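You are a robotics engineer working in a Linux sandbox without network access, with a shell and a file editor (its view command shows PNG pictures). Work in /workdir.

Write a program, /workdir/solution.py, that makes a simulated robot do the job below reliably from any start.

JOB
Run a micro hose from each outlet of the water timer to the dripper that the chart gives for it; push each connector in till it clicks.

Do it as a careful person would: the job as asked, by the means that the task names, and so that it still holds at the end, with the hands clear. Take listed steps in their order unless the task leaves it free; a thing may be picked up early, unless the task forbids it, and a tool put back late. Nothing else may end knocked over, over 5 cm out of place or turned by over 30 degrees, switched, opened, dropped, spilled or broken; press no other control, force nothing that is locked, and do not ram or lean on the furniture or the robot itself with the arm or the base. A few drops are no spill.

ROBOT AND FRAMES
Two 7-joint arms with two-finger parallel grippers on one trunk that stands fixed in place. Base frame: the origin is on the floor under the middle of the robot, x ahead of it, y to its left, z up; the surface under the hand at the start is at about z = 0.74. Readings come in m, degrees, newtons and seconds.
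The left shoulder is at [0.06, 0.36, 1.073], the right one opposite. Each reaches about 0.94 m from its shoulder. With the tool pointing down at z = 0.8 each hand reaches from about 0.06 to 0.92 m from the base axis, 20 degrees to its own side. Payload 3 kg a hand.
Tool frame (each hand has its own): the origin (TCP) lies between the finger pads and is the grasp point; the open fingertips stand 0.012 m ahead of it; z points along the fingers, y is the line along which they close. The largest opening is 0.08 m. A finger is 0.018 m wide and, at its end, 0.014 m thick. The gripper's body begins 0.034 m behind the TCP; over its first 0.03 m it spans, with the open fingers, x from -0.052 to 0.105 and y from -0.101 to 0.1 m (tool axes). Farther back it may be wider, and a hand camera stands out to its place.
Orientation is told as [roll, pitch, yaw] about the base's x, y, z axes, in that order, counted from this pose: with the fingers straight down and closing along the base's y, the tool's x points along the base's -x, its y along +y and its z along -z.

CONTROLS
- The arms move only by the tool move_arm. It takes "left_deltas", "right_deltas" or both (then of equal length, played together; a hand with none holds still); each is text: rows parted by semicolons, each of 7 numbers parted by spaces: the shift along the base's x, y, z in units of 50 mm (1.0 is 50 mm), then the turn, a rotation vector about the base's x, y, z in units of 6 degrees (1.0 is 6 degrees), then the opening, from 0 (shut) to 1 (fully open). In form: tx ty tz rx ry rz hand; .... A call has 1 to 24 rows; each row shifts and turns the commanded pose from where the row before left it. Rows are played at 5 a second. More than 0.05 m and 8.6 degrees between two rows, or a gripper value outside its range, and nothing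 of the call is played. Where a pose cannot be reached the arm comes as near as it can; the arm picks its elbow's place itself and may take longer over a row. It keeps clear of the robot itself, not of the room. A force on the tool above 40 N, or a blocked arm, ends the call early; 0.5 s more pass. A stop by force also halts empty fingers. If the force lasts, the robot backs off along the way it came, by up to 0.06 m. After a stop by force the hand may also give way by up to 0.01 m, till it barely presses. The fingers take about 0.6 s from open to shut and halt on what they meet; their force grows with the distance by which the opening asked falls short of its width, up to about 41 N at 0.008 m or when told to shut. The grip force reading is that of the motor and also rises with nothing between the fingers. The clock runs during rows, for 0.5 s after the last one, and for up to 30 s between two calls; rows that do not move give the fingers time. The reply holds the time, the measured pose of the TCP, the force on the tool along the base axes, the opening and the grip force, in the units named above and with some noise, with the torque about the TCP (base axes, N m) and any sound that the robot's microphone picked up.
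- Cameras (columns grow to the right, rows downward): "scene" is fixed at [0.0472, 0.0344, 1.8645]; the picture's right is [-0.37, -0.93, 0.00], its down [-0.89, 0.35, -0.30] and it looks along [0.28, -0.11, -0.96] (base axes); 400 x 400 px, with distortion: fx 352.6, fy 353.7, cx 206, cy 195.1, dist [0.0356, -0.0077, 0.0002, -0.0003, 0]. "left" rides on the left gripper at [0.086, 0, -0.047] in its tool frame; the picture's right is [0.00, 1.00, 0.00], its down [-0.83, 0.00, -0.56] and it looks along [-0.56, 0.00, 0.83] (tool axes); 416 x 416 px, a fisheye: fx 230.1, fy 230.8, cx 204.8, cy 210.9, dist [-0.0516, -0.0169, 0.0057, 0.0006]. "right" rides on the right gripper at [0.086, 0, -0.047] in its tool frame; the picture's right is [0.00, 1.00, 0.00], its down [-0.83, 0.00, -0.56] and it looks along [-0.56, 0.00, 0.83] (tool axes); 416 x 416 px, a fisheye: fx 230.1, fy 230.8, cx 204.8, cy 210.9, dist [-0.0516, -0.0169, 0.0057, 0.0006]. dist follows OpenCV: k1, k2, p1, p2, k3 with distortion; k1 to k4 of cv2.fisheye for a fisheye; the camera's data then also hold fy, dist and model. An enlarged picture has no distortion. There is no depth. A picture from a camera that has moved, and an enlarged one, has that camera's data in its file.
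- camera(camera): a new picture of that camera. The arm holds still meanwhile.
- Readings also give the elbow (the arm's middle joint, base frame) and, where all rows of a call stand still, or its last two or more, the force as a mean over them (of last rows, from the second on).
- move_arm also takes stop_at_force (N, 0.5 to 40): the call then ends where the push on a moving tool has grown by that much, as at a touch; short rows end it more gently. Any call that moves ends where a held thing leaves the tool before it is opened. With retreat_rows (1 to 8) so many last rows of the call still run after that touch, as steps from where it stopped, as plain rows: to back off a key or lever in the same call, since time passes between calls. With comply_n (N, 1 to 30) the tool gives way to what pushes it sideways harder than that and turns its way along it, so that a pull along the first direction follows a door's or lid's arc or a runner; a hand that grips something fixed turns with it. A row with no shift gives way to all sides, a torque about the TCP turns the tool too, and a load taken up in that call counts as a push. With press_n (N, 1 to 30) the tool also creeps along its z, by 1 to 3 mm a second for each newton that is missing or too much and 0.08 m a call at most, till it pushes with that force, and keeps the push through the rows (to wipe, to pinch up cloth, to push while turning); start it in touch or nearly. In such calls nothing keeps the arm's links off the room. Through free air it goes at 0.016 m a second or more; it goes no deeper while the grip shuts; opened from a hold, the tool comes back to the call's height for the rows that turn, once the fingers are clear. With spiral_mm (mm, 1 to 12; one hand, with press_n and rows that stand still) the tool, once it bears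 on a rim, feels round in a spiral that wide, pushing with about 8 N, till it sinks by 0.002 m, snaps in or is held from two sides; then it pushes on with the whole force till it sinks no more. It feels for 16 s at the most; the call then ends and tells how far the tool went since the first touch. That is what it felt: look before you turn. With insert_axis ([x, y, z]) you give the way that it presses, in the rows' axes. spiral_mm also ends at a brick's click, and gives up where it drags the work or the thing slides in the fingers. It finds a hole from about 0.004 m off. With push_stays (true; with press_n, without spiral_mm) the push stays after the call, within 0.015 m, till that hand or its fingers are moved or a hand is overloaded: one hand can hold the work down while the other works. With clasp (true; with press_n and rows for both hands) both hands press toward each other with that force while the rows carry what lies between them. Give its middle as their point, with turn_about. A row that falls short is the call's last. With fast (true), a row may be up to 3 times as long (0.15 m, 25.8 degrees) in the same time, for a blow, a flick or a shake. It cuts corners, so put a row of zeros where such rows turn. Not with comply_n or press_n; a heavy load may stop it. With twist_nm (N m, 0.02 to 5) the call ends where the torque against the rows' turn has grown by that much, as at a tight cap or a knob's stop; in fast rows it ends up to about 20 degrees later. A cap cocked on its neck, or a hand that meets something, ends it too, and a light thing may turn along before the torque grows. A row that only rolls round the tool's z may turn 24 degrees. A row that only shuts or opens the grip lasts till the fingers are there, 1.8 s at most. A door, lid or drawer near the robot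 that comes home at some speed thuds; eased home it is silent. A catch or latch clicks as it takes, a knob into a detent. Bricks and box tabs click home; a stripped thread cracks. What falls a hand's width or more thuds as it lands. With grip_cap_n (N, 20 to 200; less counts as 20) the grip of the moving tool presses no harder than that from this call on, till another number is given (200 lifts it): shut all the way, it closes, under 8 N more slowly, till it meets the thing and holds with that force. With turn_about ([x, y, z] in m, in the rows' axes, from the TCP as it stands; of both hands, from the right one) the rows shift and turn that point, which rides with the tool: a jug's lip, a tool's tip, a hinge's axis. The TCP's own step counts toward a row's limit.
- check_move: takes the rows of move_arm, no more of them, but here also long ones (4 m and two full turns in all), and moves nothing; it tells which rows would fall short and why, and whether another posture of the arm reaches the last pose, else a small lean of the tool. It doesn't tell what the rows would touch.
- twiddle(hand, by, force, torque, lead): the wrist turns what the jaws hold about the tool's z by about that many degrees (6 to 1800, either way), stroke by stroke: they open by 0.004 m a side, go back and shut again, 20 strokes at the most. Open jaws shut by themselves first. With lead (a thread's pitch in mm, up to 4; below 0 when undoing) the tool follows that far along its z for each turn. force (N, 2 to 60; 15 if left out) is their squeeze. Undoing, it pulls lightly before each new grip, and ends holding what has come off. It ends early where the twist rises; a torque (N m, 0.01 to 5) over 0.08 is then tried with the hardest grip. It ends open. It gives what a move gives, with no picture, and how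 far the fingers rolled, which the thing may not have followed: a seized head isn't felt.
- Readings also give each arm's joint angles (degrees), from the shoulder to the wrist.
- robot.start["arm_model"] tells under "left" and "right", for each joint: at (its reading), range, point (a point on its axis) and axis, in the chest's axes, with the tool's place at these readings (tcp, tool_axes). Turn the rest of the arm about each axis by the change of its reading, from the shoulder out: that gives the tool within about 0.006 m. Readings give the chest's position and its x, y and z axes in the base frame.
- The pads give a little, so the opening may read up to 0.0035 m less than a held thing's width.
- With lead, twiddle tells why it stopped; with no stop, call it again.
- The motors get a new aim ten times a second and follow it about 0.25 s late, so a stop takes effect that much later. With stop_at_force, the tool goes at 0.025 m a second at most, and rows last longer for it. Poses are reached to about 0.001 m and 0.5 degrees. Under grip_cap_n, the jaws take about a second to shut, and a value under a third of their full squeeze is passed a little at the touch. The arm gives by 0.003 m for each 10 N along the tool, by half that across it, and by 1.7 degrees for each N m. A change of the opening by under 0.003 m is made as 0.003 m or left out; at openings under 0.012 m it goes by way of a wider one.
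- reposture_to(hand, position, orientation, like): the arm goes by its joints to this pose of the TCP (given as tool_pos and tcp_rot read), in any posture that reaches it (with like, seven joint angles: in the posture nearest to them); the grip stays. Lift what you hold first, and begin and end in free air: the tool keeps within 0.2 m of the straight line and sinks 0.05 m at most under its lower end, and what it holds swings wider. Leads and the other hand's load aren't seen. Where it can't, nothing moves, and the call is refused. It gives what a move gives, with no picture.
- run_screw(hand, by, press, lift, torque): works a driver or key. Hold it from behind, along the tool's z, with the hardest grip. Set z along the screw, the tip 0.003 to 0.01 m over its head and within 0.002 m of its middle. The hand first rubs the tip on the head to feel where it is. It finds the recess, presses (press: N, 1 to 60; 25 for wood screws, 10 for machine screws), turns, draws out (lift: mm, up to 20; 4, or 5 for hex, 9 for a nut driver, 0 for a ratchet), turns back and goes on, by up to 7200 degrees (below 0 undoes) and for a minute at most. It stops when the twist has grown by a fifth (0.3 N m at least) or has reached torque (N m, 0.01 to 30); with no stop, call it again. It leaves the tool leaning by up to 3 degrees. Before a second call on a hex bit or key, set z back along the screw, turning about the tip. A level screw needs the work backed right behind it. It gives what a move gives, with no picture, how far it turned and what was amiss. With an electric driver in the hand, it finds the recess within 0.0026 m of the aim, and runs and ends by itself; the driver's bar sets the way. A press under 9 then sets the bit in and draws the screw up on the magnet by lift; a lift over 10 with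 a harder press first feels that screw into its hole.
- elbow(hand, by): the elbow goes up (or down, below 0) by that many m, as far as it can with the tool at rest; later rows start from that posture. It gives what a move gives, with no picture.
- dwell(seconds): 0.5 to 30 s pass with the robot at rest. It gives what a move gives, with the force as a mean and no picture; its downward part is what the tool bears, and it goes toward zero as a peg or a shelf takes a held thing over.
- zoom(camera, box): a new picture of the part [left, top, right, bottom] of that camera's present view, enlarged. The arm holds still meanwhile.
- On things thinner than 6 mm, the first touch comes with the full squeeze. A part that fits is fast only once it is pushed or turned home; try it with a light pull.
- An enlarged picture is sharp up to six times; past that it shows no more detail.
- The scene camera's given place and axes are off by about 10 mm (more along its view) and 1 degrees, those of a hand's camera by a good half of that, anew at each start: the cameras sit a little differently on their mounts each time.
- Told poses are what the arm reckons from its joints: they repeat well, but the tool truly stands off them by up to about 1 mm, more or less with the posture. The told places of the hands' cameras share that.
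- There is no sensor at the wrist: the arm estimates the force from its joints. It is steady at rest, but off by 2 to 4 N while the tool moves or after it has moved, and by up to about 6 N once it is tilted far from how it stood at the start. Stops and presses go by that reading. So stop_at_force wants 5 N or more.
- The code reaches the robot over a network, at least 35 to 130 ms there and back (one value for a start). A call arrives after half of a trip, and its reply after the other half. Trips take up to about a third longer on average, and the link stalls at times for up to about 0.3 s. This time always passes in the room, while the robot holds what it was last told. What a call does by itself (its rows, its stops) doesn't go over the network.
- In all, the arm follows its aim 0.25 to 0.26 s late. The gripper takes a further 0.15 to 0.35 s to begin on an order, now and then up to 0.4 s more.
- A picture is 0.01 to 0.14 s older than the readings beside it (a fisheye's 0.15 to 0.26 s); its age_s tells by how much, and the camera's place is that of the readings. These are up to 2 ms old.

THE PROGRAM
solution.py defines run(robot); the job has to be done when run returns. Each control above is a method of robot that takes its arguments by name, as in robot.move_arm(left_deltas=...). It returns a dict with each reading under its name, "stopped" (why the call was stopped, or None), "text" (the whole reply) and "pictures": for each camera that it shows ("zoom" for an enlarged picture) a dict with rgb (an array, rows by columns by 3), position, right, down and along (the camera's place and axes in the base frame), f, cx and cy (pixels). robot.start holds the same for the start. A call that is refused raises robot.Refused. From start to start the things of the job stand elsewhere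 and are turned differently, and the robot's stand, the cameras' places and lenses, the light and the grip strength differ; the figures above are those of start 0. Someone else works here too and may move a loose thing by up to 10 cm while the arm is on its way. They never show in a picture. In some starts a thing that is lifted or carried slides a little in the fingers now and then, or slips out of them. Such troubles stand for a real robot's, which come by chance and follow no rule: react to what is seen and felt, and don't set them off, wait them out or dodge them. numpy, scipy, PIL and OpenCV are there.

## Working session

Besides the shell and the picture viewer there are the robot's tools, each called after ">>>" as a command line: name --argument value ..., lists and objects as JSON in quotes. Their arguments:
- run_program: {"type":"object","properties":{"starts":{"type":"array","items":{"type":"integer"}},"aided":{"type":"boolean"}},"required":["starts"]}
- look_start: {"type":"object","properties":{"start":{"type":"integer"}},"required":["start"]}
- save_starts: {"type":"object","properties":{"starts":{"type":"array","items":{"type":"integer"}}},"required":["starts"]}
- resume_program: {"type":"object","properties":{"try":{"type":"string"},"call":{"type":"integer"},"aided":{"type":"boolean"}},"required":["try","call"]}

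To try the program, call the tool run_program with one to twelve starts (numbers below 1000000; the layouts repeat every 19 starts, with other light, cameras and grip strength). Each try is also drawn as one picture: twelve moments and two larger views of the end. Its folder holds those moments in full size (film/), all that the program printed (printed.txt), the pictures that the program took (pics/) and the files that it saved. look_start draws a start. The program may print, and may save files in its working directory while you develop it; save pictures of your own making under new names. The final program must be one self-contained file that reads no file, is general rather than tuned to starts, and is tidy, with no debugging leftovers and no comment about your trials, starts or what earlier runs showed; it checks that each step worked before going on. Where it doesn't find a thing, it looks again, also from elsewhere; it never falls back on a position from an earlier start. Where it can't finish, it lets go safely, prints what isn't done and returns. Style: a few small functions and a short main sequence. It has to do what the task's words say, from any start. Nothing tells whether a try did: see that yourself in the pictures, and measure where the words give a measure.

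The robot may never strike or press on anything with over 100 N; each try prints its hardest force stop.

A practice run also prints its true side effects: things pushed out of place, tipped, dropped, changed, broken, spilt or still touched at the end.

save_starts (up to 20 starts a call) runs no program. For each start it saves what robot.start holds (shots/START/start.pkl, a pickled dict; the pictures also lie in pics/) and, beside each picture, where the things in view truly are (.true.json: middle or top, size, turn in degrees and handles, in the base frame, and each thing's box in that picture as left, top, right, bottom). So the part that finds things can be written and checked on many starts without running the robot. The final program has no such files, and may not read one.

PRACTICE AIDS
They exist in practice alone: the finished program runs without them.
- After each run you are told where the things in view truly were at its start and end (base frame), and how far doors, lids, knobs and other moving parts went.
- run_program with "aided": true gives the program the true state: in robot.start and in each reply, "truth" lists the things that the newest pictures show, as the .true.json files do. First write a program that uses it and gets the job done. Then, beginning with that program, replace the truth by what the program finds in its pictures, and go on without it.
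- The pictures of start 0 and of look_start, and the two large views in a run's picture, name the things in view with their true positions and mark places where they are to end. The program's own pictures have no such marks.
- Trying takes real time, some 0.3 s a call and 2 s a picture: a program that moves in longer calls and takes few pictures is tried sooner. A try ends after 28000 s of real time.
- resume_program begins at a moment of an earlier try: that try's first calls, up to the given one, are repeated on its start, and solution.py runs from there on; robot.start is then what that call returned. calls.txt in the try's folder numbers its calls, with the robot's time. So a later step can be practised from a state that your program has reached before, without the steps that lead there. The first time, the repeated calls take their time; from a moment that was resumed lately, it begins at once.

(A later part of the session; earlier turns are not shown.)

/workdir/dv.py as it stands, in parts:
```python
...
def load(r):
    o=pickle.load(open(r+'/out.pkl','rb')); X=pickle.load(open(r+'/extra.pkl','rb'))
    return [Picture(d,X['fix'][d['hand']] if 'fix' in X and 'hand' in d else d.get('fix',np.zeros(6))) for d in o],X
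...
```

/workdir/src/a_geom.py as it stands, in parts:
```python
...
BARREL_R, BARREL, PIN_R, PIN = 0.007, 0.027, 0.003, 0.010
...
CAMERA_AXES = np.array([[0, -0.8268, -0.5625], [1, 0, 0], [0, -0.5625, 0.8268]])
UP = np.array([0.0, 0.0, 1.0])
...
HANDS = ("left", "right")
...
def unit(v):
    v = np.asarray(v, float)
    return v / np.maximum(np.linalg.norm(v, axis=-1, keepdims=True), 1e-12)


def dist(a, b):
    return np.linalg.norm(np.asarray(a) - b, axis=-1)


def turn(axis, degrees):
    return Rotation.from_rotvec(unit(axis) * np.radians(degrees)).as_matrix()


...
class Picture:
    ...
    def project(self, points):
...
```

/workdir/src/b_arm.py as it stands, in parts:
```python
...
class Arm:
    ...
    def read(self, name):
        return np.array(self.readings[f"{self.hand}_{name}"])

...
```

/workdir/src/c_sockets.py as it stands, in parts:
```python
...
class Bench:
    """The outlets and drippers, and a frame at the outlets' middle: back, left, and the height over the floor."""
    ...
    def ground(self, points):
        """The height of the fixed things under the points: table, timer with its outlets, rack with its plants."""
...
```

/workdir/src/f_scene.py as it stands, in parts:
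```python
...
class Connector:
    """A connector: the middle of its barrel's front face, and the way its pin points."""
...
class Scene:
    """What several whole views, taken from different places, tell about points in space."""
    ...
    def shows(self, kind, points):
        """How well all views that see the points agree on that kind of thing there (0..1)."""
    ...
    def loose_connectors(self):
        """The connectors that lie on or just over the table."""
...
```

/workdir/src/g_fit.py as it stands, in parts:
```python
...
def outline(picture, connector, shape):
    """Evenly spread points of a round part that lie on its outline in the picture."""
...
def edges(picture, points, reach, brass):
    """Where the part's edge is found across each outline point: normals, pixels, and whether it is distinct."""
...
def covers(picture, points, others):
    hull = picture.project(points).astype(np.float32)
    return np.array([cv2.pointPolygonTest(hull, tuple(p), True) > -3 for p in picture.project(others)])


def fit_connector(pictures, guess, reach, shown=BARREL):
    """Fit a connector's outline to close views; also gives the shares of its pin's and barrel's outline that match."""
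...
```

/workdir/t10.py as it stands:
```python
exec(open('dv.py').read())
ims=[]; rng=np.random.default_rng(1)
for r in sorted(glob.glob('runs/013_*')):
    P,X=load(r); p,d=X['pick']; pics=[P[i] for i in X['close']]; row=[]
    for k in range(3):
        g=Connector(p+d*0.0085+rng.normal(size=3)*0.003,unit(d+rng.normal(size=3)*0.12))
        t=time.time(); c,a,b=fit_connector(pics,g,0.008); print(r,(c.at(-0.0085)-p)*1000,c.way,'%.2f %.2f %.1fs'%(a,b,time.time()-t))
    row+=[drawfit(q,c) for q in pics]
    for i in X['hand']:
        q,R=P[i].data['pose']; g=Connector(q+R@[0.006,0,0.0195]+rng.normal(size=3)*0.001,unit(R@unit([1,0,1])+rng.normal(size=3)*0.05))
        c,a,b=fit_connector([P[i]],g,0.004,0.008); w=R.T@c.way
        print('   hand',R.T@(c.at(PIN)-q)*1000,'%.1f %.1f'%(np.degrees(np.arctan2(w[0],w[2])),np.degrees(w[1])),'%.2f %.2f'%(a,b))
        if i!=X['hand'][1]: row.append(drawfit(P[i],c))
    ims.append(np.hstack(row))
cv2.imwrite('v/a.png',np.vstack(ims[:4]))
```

View /workdir/v/a.png

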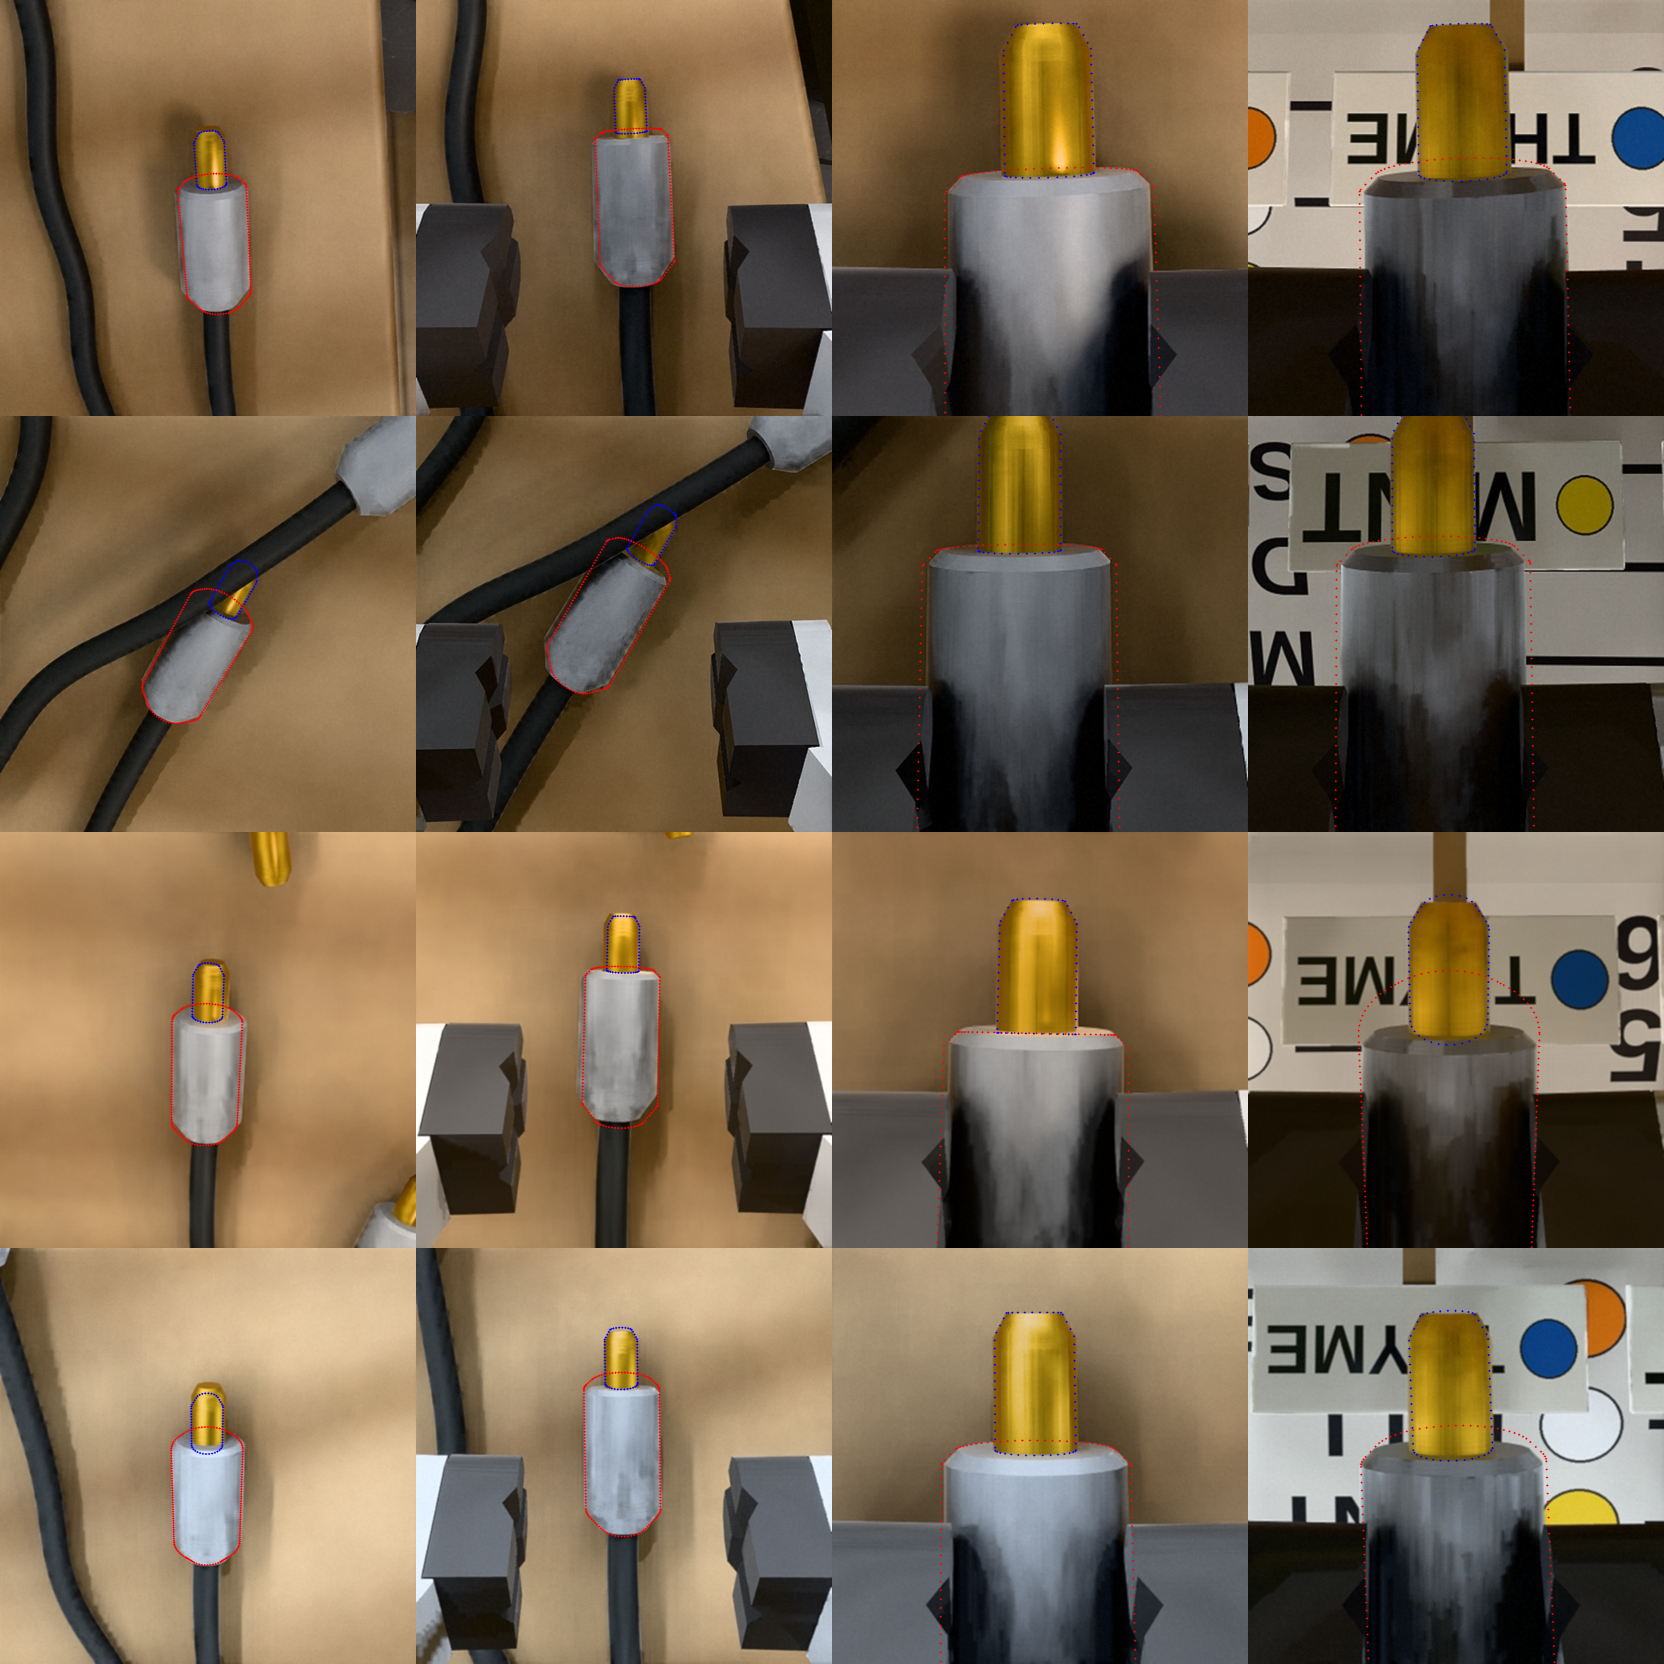

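```bash
cd /workdir && cat > t11.py <<'E'
exec(open('dv.py').read())
from scipy.optimize import minimize
D=[]
for r in sorted(glob.glob('runs/013_*')):
    P,X=load(r); X2=pickle.load(open(r.replace('013','014')+'/extra.pkl','rb'))
    print(r,X['fix']['left'],X2['fix']['left'])
    for p in P: p.fix=X2['fix'][p.data['hand']]
    D.append((r,P,X))
# measure widths and lengths in the pictures, for the known pose
for r,P,X in D:
    p,d=X['pick']; i=X['hand'][1]; q,R=P[i].data['pose']
    g=Connector(q+R@[0.012,0,0.013],R@unit([1,0,1])); c,a,b=fit_connector([P[i]],g,0.004,0.008); w=R.T@c.way
    print(r,'hand',R.T@(c.at(PIN)-q)*1000,'%.1f %.1f'%(np.degrees(np.arctan2(w[0],w[2])),np.degrees(w[1])),'%.2f %.2f'%(a,b), R.T@(np.array(X['ht'][1][0]['centre'])-q)*1000 if X['ht'][1] else None, R.T@(c.at(-0.0085)-q)*1000)
    for sh,br in((PIN_SHAPE,True),(BARREL_SHAPE,False)):
        pts=outline(P[i],c,sh); n,px,ok=edges(P[i],pts,0.0008,br); m=((px-P[i].project(pts))*n).sum(1)*dist(c.front,P[i].position)/P[i].focal[0]*1000
        al=(pts-c.front)@c.way; sel=ok&(abs(n[:,0])>0.97)&(al>-0.008); print('      side excess',br,np.median(m[sel&(n[:,0]>0)])+np.median(m[sel&(n[:,0]<0)]),sel.sum())
for r,P,X in D:
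    p,d=X['pick']; pics=[P[i] for i in X['close']]
    for q in pics:
        c,a,b=fit_connector([q],Connector(p+d*0.0085,d),0.004); print(r,(c.at(-0.0085)-p)*1000,c.way,'%.2f %.2f'%(a,b))
r,P,X=D[3]
cv2.imwrite('v/a.png',np.hstack([cv2.resize(P[i].rgb[:,:,::-1],None,fx=2,fy=2,interpolation=cv2.INTER_CUBIC) for i in (X['close'][1],X['hand'][1])]))
E
python t11.py
```

```text
runs/013_start0 [ 0.0061  0.0023  0.0075 -0.0024 -0.0101  0.0012] [ 0.0057  0.0031  0.008  -0.     -0.0095  0.0041]
runs/013_start1 [ 0.0006 -0.0036  0.0037  0.0045  0.0164  0.0117] [ 0.003  -0.0039  0.0031  0.0016  0.0091  0.0076]
runs/013_start11 [-0.0007  0.0003 -0.0066  0.0018 -0.0002  0.0089] [-0.0006  0.0002 -0.0086  0.0003 -0.0004  0.0052]
runs/013_start12 [-0.0037 -0.0015  0.0032  0.0029 -0.0015  0.001 ] [-0.0034 -0.0013  0.0017  0.0023 -0.0024  0.0004]
runs/013_start16 [-0.003  -0.0055 -0.0035 -0.0036 -0.002   0.0048] [-0.0033 -0.0023 -0.0033  0.0064 -0.0029  0.0091]
runs/013_start8 [-0.0113  0.0027 -0.0025 -0.01    0.0063 -0.0022] [-0.0116  0.0036 -0.0015 -0.0081  0.0072 -0.0018]
runs/013_start0 hand [22.0839  0.3894 20.8659] 45.7 -1.6 1.00 0.78 [ 1.2767 -0.2657 14.1989] [8.8377 0.9161 7.962 ]
      side excess True 0.33904433591311384 28
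      side excess False -0.4531707355966478 15
runs/013_start1 hand [24.686  -0.6078 23.4086] 45.8 -0.0 0.69 0.84 [ 3.9092  0.0189 17.3072] [11.4315 -0.592  10.5025]
      side excess True 0.32174671804396343 29
      side excess False -0.5647465471955658 22
runs/013_start11 hand [21.2673 -0.6179 18.4853] 46.9 0.7 0.93 0.59 [-0.292  -0.046  13.5441] [ 7.7575 -0.8408  5.8486]
      side excess True 0.3418667022176768 29
      side excess False -0.5223908857351328 8
runs/013_start12 hand [19.8607  0.1201 19.9888] 45.9 -0.2 0.93 0.76 [ 0.6566 -0.6269 14.0426] [6.5857 0.1857 7.1039]
      side excess True 0.2745341456614935 29
      side excess False -0.6284513156489686 15
runs/013_start16 hand [21.7121 -0.7108 19.9072] 45.3 -0.1 1.00 0.67 [ 0.3538 -0.4061 13.6217] [ 8.5694 -0.6675  6.8873]
      side excess True 0.3811560727887795 28
      side excess False -0.5165176589635658 11
runs/013_start8 hand [21.3984 -3.2416 20.8509] 44.3 -0.3 0.76 0.88 [ 0.7134  0.4635 14.4297] [ 8.4884 -3.1577  7.6005]
      side excess True 0.3253659896929542 27
      side excess False -0.6216676680738121 18
runs/013_start0 [-1.6621 -4.8316 11.9281] [-0.1109 -0.969   0.2207] 0.98 0.70
runs/013_start0 [-0.8538 -0.7016  8.0365] [-0.1175 -0.9358  0.3324] 0.87 0.71
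runs/013_start1 [ 3.6971 -8.1149 22.1396] [-0.1136 -0.938   0.3274] 0.27 0.47
runs/013_start1 [ 0.2707  1.5311 -5.2507] [-0.1807 -0.9828 -0.0384] 0.49 0.56
runs/013_start11 [ 1.3562 -7.2765 18.3222] [ 0.0709 -0.9621  0.2633] 1.00 0.79
runs/013_start11 [ 1.1929 -0.6578 10.7141] [ 0.0727 -0.9366  0.3427] 0.76 0.74
runs/013_start12 [-2.5234 -5.6251 17.6159] [-0.2751 -0.9269  0.2552] 1.00 0.75
runs/013_start12 [-0.9338  0.0071  9.5793] [-0.2604 -0.9149  0.3085] 0.85 0.71
runs/013_start16 [ 0.9032 -6.7433 15.4111] [ 0.0855 -0.9744  0.2078] 0.60 0.81
runs/013_start16 [ 1.0934 -2.5972 10.8641] [ 0.0938 -0.9353  0.3413] 0.79 0.75
runs/013_start8 [ 2.6067 -4.2206 12.5957] [ 0.0088 -0.9764  0.2157] 1.00 0.78
runs/013_start8 [ 2.2852 -0.0238  7.3722] [-0.0073 -0.9991 -0.0426] 0.82 0.80
```

```bash
cd /workdir && cat > t12.py <<'E'
exec(open('dv.py').read())
P,X=load('runs/013_start8')
for i in (X['over'][0],X['close'][0],X['close'][1],X['hand'][1]):
    p=P[i]; q,R=p.data['pose']; print({k:v for k,v in p.data.items() if k not in('rgb','pose','fix')}); print((R@CAMERA_AXES).T@p.told_axes, R.T@(p.data['position']-q))
for r in sorted(glob.glob('runs/013_*')):
    P,X=load(r); X2=pickle.load(open(r.replace('013','014')+'/extra.pkl','rb')); p=P[X['over'][0]]; print(r,p.focal,p.middle,p.data['dist'])
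E
python t12.py
```

```text
{'position': array([0.3276, 0.1699, 1.0886]), 'right': array([ 0.0028,  1.    , -0.0013]), 'down': array([ 0.9441, -0.0023,  0.3296]), 'along': array([ 0.3296, -0.0022, -0.9441]), 'f': 230.1, 'cx': 204.8, 'cy': 210.9, 'fy': 230.8, 'dist': array([-0.0516, -0.0169,  0.0057,  0.0006]), 'model': 'fisheye', 'age_s': 0.193, 'tag': 'l 47', 'hand': 'left', 'opening': 0.08}
[[ 1.     -0.0016 -0.0002]
 [ 0.0015  1.     -0.0015]
 [ 0.0001  0.0015  1.    ]] [ 0.0855  0.0001 -0.0476]
{'position': array([ 0.2374, -0.1436,  0.9481]), 'right': array([-0.9999,  0.0165, -0.0008]), 'down': array([0.0133, 0.8282, 0.5602]), 'along': array([ 0.0099,  0.5601, -0.8284]), 'f': 1003.4, 'cx': 149.5, 'cy': 489.9, 'age_s': 0.205, 'tag': 'l 54', 'hand': 'left', 'opening': 0.028}
[[ 1.     -0.0027 -0.0006]
 [ 0.0026  1.     -0.0011]
 [ 0.0006  0.001   1.    ]] [ 0.0855  0.0001 -0.0478]
{'position': array([ 0.2374, -0.0853,  0.8914]), 'right': array([-0.9999,  0.0156, -0.0027]), 'down': array([ 0.0158,  0.9823, -0.1867]), 'along': array([-0.0003, -0.1867, -0.9824]), 'f': 744.5, 'cx': 141.1, 'cy': -23.3, 'age_s': 0.204, 'tag': 'l 56', 'hand': 'left', 'opening': 0.028}
[[ 1.     -0.0016  0.0014]
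 [ 0.0016  1.      0.0002]
 [-0.0013 -0.0002  1.    ]] [ 0.0857  0.0003 -0.0477]
{'position': array([ 0.2381, -0.0852,  1.0018]), 'right': array([-0.9999,  0.0158, -0.0018]), 'down': array([ 0.0159,  0.9824, -0.1865]), 'along': array([-0.0012, -0.1865, -0.9825]), 'f': 1240.4, 'cx': 69.6, 'cy': -99.2, 'age_s': 0.192, 'tag': 'l 61', 'hand': 'left', 'opening': 0}
[[ 1.     -0.0007  0.0008]
 [ 0.0007  1.0001  0.0004]
 [-0.0008 -0.0004  1.    ]] [ 0.0856 -0.0001 -0.0475]
runs/013_start0 [230.1 230.8] [204.8 210.9] [-0.0516 -0.0169  0.0057  0.0006]
runs/013_start1 [230.1 230.8] [204.8 210.9] [-0.0516 -0.0169  0.0057  0.0006]
runs/013_start11 [230.1 230.8] [204.8 210.9] [-0.0516 -0.0169  0.0057  0.0006]
runs/013_start12 [230.1 230.8] [204.8 210.9] [-0.0516 -0.0169  0.0057  0.0006]
runs/013_start16 [230.1 230.8] [204.8 210.9] [-0.0516 -0.0169  0.0057  0.0006]
runs/013_start8 [230.1 230.8] [204.8 210.9] [-0.0516 -0.0169  0.0057  0.0006]
```

```bash
cd /workdir && cat > t13.py <<'E'
exec(open('dv.py').read())
V=[]
for r in sorted(glob.glob('runs/013_*')):
    if r.endswith('start1'): continue
    P,X=load(r); p,d=X['pick']
    for i in X['close']: V.append([P[i],Connector(p+d*0.0085,d),1.0,True])
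    for i in X['hand'][:2]:
        q,R=P[i].data['pose']; V.append([P[i],Connector(q+R@[0.014,0,0.014],R@unit([1,0,1])),0.008,True])
sh=np.array([3.3,8.5,10,2.2,6.0,1.0,23.5,26,4.5])/1000
def shapes(s): return [(0,s[0]),(s[1],s[0]),(s[2],s[3])],[(0,s[4]),(-s[5],0.007),(-s[6],0.007),(-s[7],s[8])]
for it in range(4):
    PIN_SHAPE,BARREL_SHAPE=shapes(sh); M=[]
    for v in V:
        p,c,shown,_=v
        if it==0: c=fit_connector([p],c,0.004,shown)[0]; c.way=unit(c.way*[1,1,0]); v[1]=c
        pin,bar=outline(p,c,PIN_SHAPE),outline(p,c,BARREL_SHAPE); m=[]
        for pts,br,vis in((pin,True,np.ones(len(pin),bool)),(bar,False,~covers(p,pin,bar))):
            n,px,ok=edges(p,pts,0.001,br); ok&=vis&((pts-c.front)@c.way>-shown)&((pts-c.front)@c.way>(0.0002 if br else -1)); m.append(px[ok])
        M.append(m)
    def cur(x,k): c=V[k][1]; y=x[9+4*k:13+4*k]; return Connector(c.front+y[:3],turn(UP,y[3]*1000)@c.way)
    def err(x):
        e=[]; S=shapes(x[:9])
        for k,(p,_,_,_) in enumerate(V):
            c=cur(x,k); sc=dist(c.front,p.position)/p.focal[0]*1000
            side=unit(np.cross(c.way,c.front-p.position)); an=np.radians(np.arange(0,360,10)); ci=np.outer(np.cos(an),side)+np.outer(np.sin(an),np.cross(c.way,side))
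            th=np.radians(np.arange(0,360,2.)); N=np.stack([np.cos(th),np.sin(th)])
            for s,px in zip(S,M[k]):
                h=(p.project(np.vstack([c.at(a)+r*ci for a,r in s]))@N).max(0)
                e.append((px@N-h).max(1)*sc)
        return np.concatenate(e)/0.1
    f=least_squares(err,np.r_[sh,np.zeros(4*len(V))],loss='cauchy',x_scale=0.001,diff_step=None,max_nfev=10)
    sh=f.x[:9]
    for k in range(len(V)): V[k].append(cur(f.x,k))
    for v in V: v[1]=v.pop()
    print(sh*1000,np.median(abs(f.fun))*0.1)
print([round(v[1].front[2],4) for v in V])
E
python t13.py
```

```text
[ 3.1583  8.3481 10.1011  2.1378  5.8331  1.201  22.3275 24.9016  3.5716] 0.07515972434540814
[ 3.217   8.6077 10.3994  2.2197  6.1652  0.9729 21.0599 24.754   4.1969] 0.053198673803923416
[ 3.2088  8.5662 10.387   2.2344  6.1512  0.9695 20.9286 24.646   4.2044] 0.048719278962432395
[ 3.2083  8.5657 10.38    2.2364  6.1287  0.9505 20.9212 24.6417  4.2022] 0.04782125716913313
[np.float64(0.7573), np.float64(0.7551), np.float64(0.7541), np.float64(0.9044), np.float64(0.7568), np.float64(0.7541), np.float64(0.7527), np.float64(0.9024), np.float64(0.7567), np.float64(0.7532), np.float64(0.7514), np.float64(0.9008), np.float64(0.7577), np.float64(0.7568), np.float64(0.755), np.float64(0.9053), np.float64(0.7575), np.float64(0.7559), np.float64(0.7548), np.float64(0.9057)]
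```

```bash
cd /workdir && sed -i 's/^BARREL_R, BARREL, PIN_R, PIN = .*/BARREL_R, BARREL, PIN_R, PIN = 0.0074, 0.026, 0.0034, 0.011/; s/^HOSE_R, HOSE = .*/HOSE_R, HOSE = 0.003, 0.343/' src/a_geom.py && sed -i 's/^PIN_SHAPE = .*/PIN_SHAPE = [(0.0, PIN_R), (0.009, PIN_R), (PIN, 0.0024)]/; s/^BARREL_SHAPE = .*/BARREL_SHAPE = [(0.0, 0.0065), (-0.001, BARREL_R), (-0.022, BARREL_R), (-BARREL, 0.0044)]/' src/g_fit.py && sed -i 's/0.0085/0.0075/g; s/0.006,0,0.0195/0.014,0,0.013/' t10.py && python t10.py | awk '!/^runs/ || NR%6==1'
cat > t14.py <<'E'
exec(open('dv.py').read())
for r in sorted(glob.glob('runs/014_*')):
    P,X=load(r); S=X['S']; b=Bench(S[:6],S[6:]); T=np.array([t['centre'] for t in X['truth'].values() if 'conn' in t['name']])
    for h in HANDS:
        sc=Scene([P[i] for i in X['over'][h]],b); C=sc.loose_connectors()
        print(r,h,' '.join('%s%.1f/%.1f/%.1f'%('*' if b.ground(c.at(-0.013))>0.76 else '',sc.shows(BARREL_LIKE,c.at([-0.004,-0.013,-0.022])).mean(),sc.shows(BRASS_LIKE,c.at([0.004,0.007])).mean(),sc.shows(HOSE_LIKE,c.at([-0.034,-0.041])).mean()) for c in C))
P,X=load('runs/014_start11'); S=X['S']; b=Bench(S[:6],S[6:]); sc=Scene([P[i] for i in X['over']['left']],b)
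rows=[np.hstack([(np.nan_to_num(m,nan=0.3)*255).astype(np.uint8) for m in maps]) for p,maps in sc.views[::3]]
P,X=load('runs/014_start1'); S=X['S']; b=Bench(S[:6],S[6:]); sc=Scene([P[i] for i in X['over']['right']],b)
rows+=[np.hstack([(np.nan_to_num(m,nan=0.3)*255).astype(np.uint8) for m in maps]) for p,maps in sc.views[::3]]
cv2.imwrite('v/a.png',np.vstack(rows))
E
python t14.py
```

```text
runs/013_start0 [-0.9024 -0.7551 -1.1914] [-0.1054 -0.9933 -0.0474] 0.99 0.91 0.2s
   hand [16.9743  0.2088 27.063 ] 45.1 -2.0 1.00 0.84
   hand [17.2222  0.3658 26.9579] 45.3 -1.7 1.00 0.82
   hand [15.5246 -0.84   27.6177] 18.6 -5.5 0.90 0.22
runs/013_start1 [ 2.1485 -0.5769  3.0197] [-0.1568 -0.9819  0.1058] 0.39 0.55 0.2s
   hand [18.271  -2.2962 30.4709] 44.2 0.3 0.84 0.86
   hand [18.2144 -2.472  30.3628] 45.6 0.5 0.84 0.86
   hand [17.4396 -2.0038 29.8786] 50.0 0.1 0.84 0.04
runs/013_start11 [ 0.8683 -0.5641  2.4034] [ 0.0426 -0.999  -0.0142] 0.61 0.53 0.2s
   hand [12.9498 -0.5077 27.255 ] 44.9 1.5 0.93 0.32
   hand [13.3941 -0.6795 27.409 ] 47.0 0.8 0.93 0.66
   hand [13.5812 -0.3667 26.678 ] 49.9 0.5 1.00 0.20
runs/013_start12 [-0.8694  0.4421  1.0566] [-0.2863 -0.9579  0.0223] 0.93 0.86 0.2s
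   hand [12.346   0.2349 27.8009] 44.9 -0.2 0.93 0.80
   hand [12.4226  0.1519 28.1338] 45.5 -0.2 0.93 0.80
   hand [13.008   0.0959 26.6207] 48.3 -1.4 1.00 0.18
runs/013_start16 [ 0.3552 -3.3665  3.3665] [ 0.0953 -0.9954  0.0127] 0.99 0.85 0.2s
   hand [17.4497  0.3341 27.9147] 44.7 -0.2 0.99 0.62
   hand [17.3682  0.1175 27.493 ] 44.8 -0.5 1.00 0.76
   hand [18.0094  0.2828 27.6362] 46.4 -0.7 1.00 0.04
runs/013_start8 [ 1.9542 -1.1522  2.621 ] [-0.0009 -0.9991 -0.0417] 0.94 0.94 0.2s
   hand [15.5858 -2.2164 27.8829] 44.0 -0.3 0.94 0.76
   hand [15.8768 -2.0073 27.888 ] 42.2 0.1 0.94 0.92
   hand [18.1336 -2.42   25.2336] 79.6 -4.9 0.81 0.23
runs/014_start0 left 1.0/1.0/1.0 1.0/1.0/1.0 1.0/0.9/1.0 1.0/0.7/1.0 1.0/0.3/1.0 1.0/0.3/1.0 1.0/0.3/1.0 1.0/0.2/1.0 1.0/0.3/1.0 1.0/0.0/0.9 1.0/0.0/0.7 *1.0/0.0/0.9 *1.0/0.0/0.8 *1.0/0.0/0.9 *1.0/0.0/1.0 *0.8/0.0/0.9 *1.0/0.0/0.9 *0.2/0.0/0.1 *1.0/0.0/0.9
runs/014_start0 right 1.0/0.9/1.0 1.0/0.9/1.0 1.0/0.2/1.0 1.0/0.2/1.0 1.0/0.2/1.0 1.0/0.4/0.9 1.0/0.2/0.9 1.0/0.2/0.9 1.0/0.1/0.9 1.0/0.0/1.0 *1.0/0.0/0.9 *1.0/0.0/1.0 *1.0/0.0/0.9 *1.0/0.0/0.8 *1.0/0.0/0.7 *1.0/0.0/0.7 *1.0/0.0/0.6
runs/014_start1 left 1.0/1.0/1.0 1.0/1.0/1.0 1.0/0.9/1.0 1.0/0.4/1.0 1.0/0.1/1.0 1.0/0.3/1.0 1.0/0.2/1.0 1.0/0.2/1.0 1.0/0.2/1.0 *1.0/0.0/1.0 *1.0/0.0/1.0 *1.0/0.0/0.0 *1.0/0.0/1.0 *1.0/0.0/0.9 *1.0/0.0/0.7
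runs/014_start1 right 1.0/0.8/0.8 1.0/0.9/0.7 1.0/0.2/1.0 1.0/0.2/0.8 1.0/0.2/0.9 1.0/0.1/1.0 1.0/0.2/0.6 1.0/0.3/0.6 1.0/0.0/0.8 *1.0/0.0/0.9 *1.0/0.0/0.6
runs/014_start11 left 1.0/0.9/0.7 1.0/0.4/0.9 1.0/0.3/0.9 1.0/0.2/0.9 1.0/0.2/0.9 1.0/0.2/0.9 1.0/0.1/1.0 1.0/0.2/0.9 1.0/0.1/0.9 *0.9/0.0/0.9 *0.9/0.0/0.9
runs/014_start11 right 1.0/0.8/0.9 1.0/0.7/1.0 1.0/0.3/0.9 1.0/0.2/1.0 1.0/0.2/1.0 1.0/0.1/1.0 1.0/0.1/1.0 1.0/0.1/1.0 1.0/0.1/0.9 *1.0/0.0/0.8 *1.0/0.0/0.8
runs/014_start12 left 1.0/0.9/0.8 1.0/0.5/1.0 1.0/0.2/1.0 1.0/0.2/1.0 1.0/0.2/0.9 1.0/0.2/0.9 1.0/0.1/0.9 1.0/0.2/0.7 1.0/0.1/0.5 *1.0/0.0/0.8 *1.0/0.0/0.8
runs/014_start12 right 1.0/0.6/1.0 1.0/0.8/0.7 1.0/0.2/0.9 1.0/0.2/0.9 1.0/0.1/1.0 1.0/0.2/0.9 1.0/0.0/0.9 1.0/0.1/0.8 1.0/0.0/0.9 1.0/0.1/0.6 *1.0/0.0/0.8 *1.0/0.0/0.6
runs/014_start16 left 1.0/1.0/1.0 1.0/0.9/1.0 1.0/0.7/1.0 1.0/0.3/1.0 1.0/0.2/1.0 1.0/0.2/1.0 1.0/0.2/1.0 1.0/0.2/1.0 1.0/0.2/0.9 0.9/0.0/0.9 0.9/0.0/0.8 0.9/0.0/1.0 *1.0/0.0/0.9 *1.0/0.0/0.9
runs/014_start16 right 1.0/1.0/1.0 1.0/0.7/1.0 1.0/0.7/0.9 1.0/0.8/1.0 1.0/0.7/1.0 1.0/0.3/1.0 1.0/0.2/1.0 1.0/0.2/1.0 1.0/0.2/1.0 *1.0/0.0/0.9 *1.0/0.0/0.8 *1.0/0.0/0.8 *1.0/0.0/0.8 *1.0/0.0/0.7 *1.0/0.0/0.7 *1.0/0.0/0.7
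runs/014_start8 left 1.0/1.0/1.0 1.0/1.0/1.0 1.0/1.0/1.0 1.0/0.2/1.0 1.0/0.2/1.0 1.0/0.2/1.0 1.0/0.2/1.0 1.0/0.2/0.9 1.0/0.2/0.9 *1.0/0.0/0.8 *1.0/0.0/0.8 *1.0/0.0/0.8 *1.0/0.0/0.8 *1.0/0.0/0.7
runs/014_start8 right 1.0/0.5/1.0 0.9/0.5/1.0 1.0/0.3/1.0 1.0/0.1/1.0 1.0/0.2/1.0 1.0/0.2/1.0 1.0/0.1/1.0 0.9/0.1/1.0 1.0/0.0/1.0 1.0/0.1/0.9 *1.0/0.0/0.7 *1.0/0.0/0.7
```

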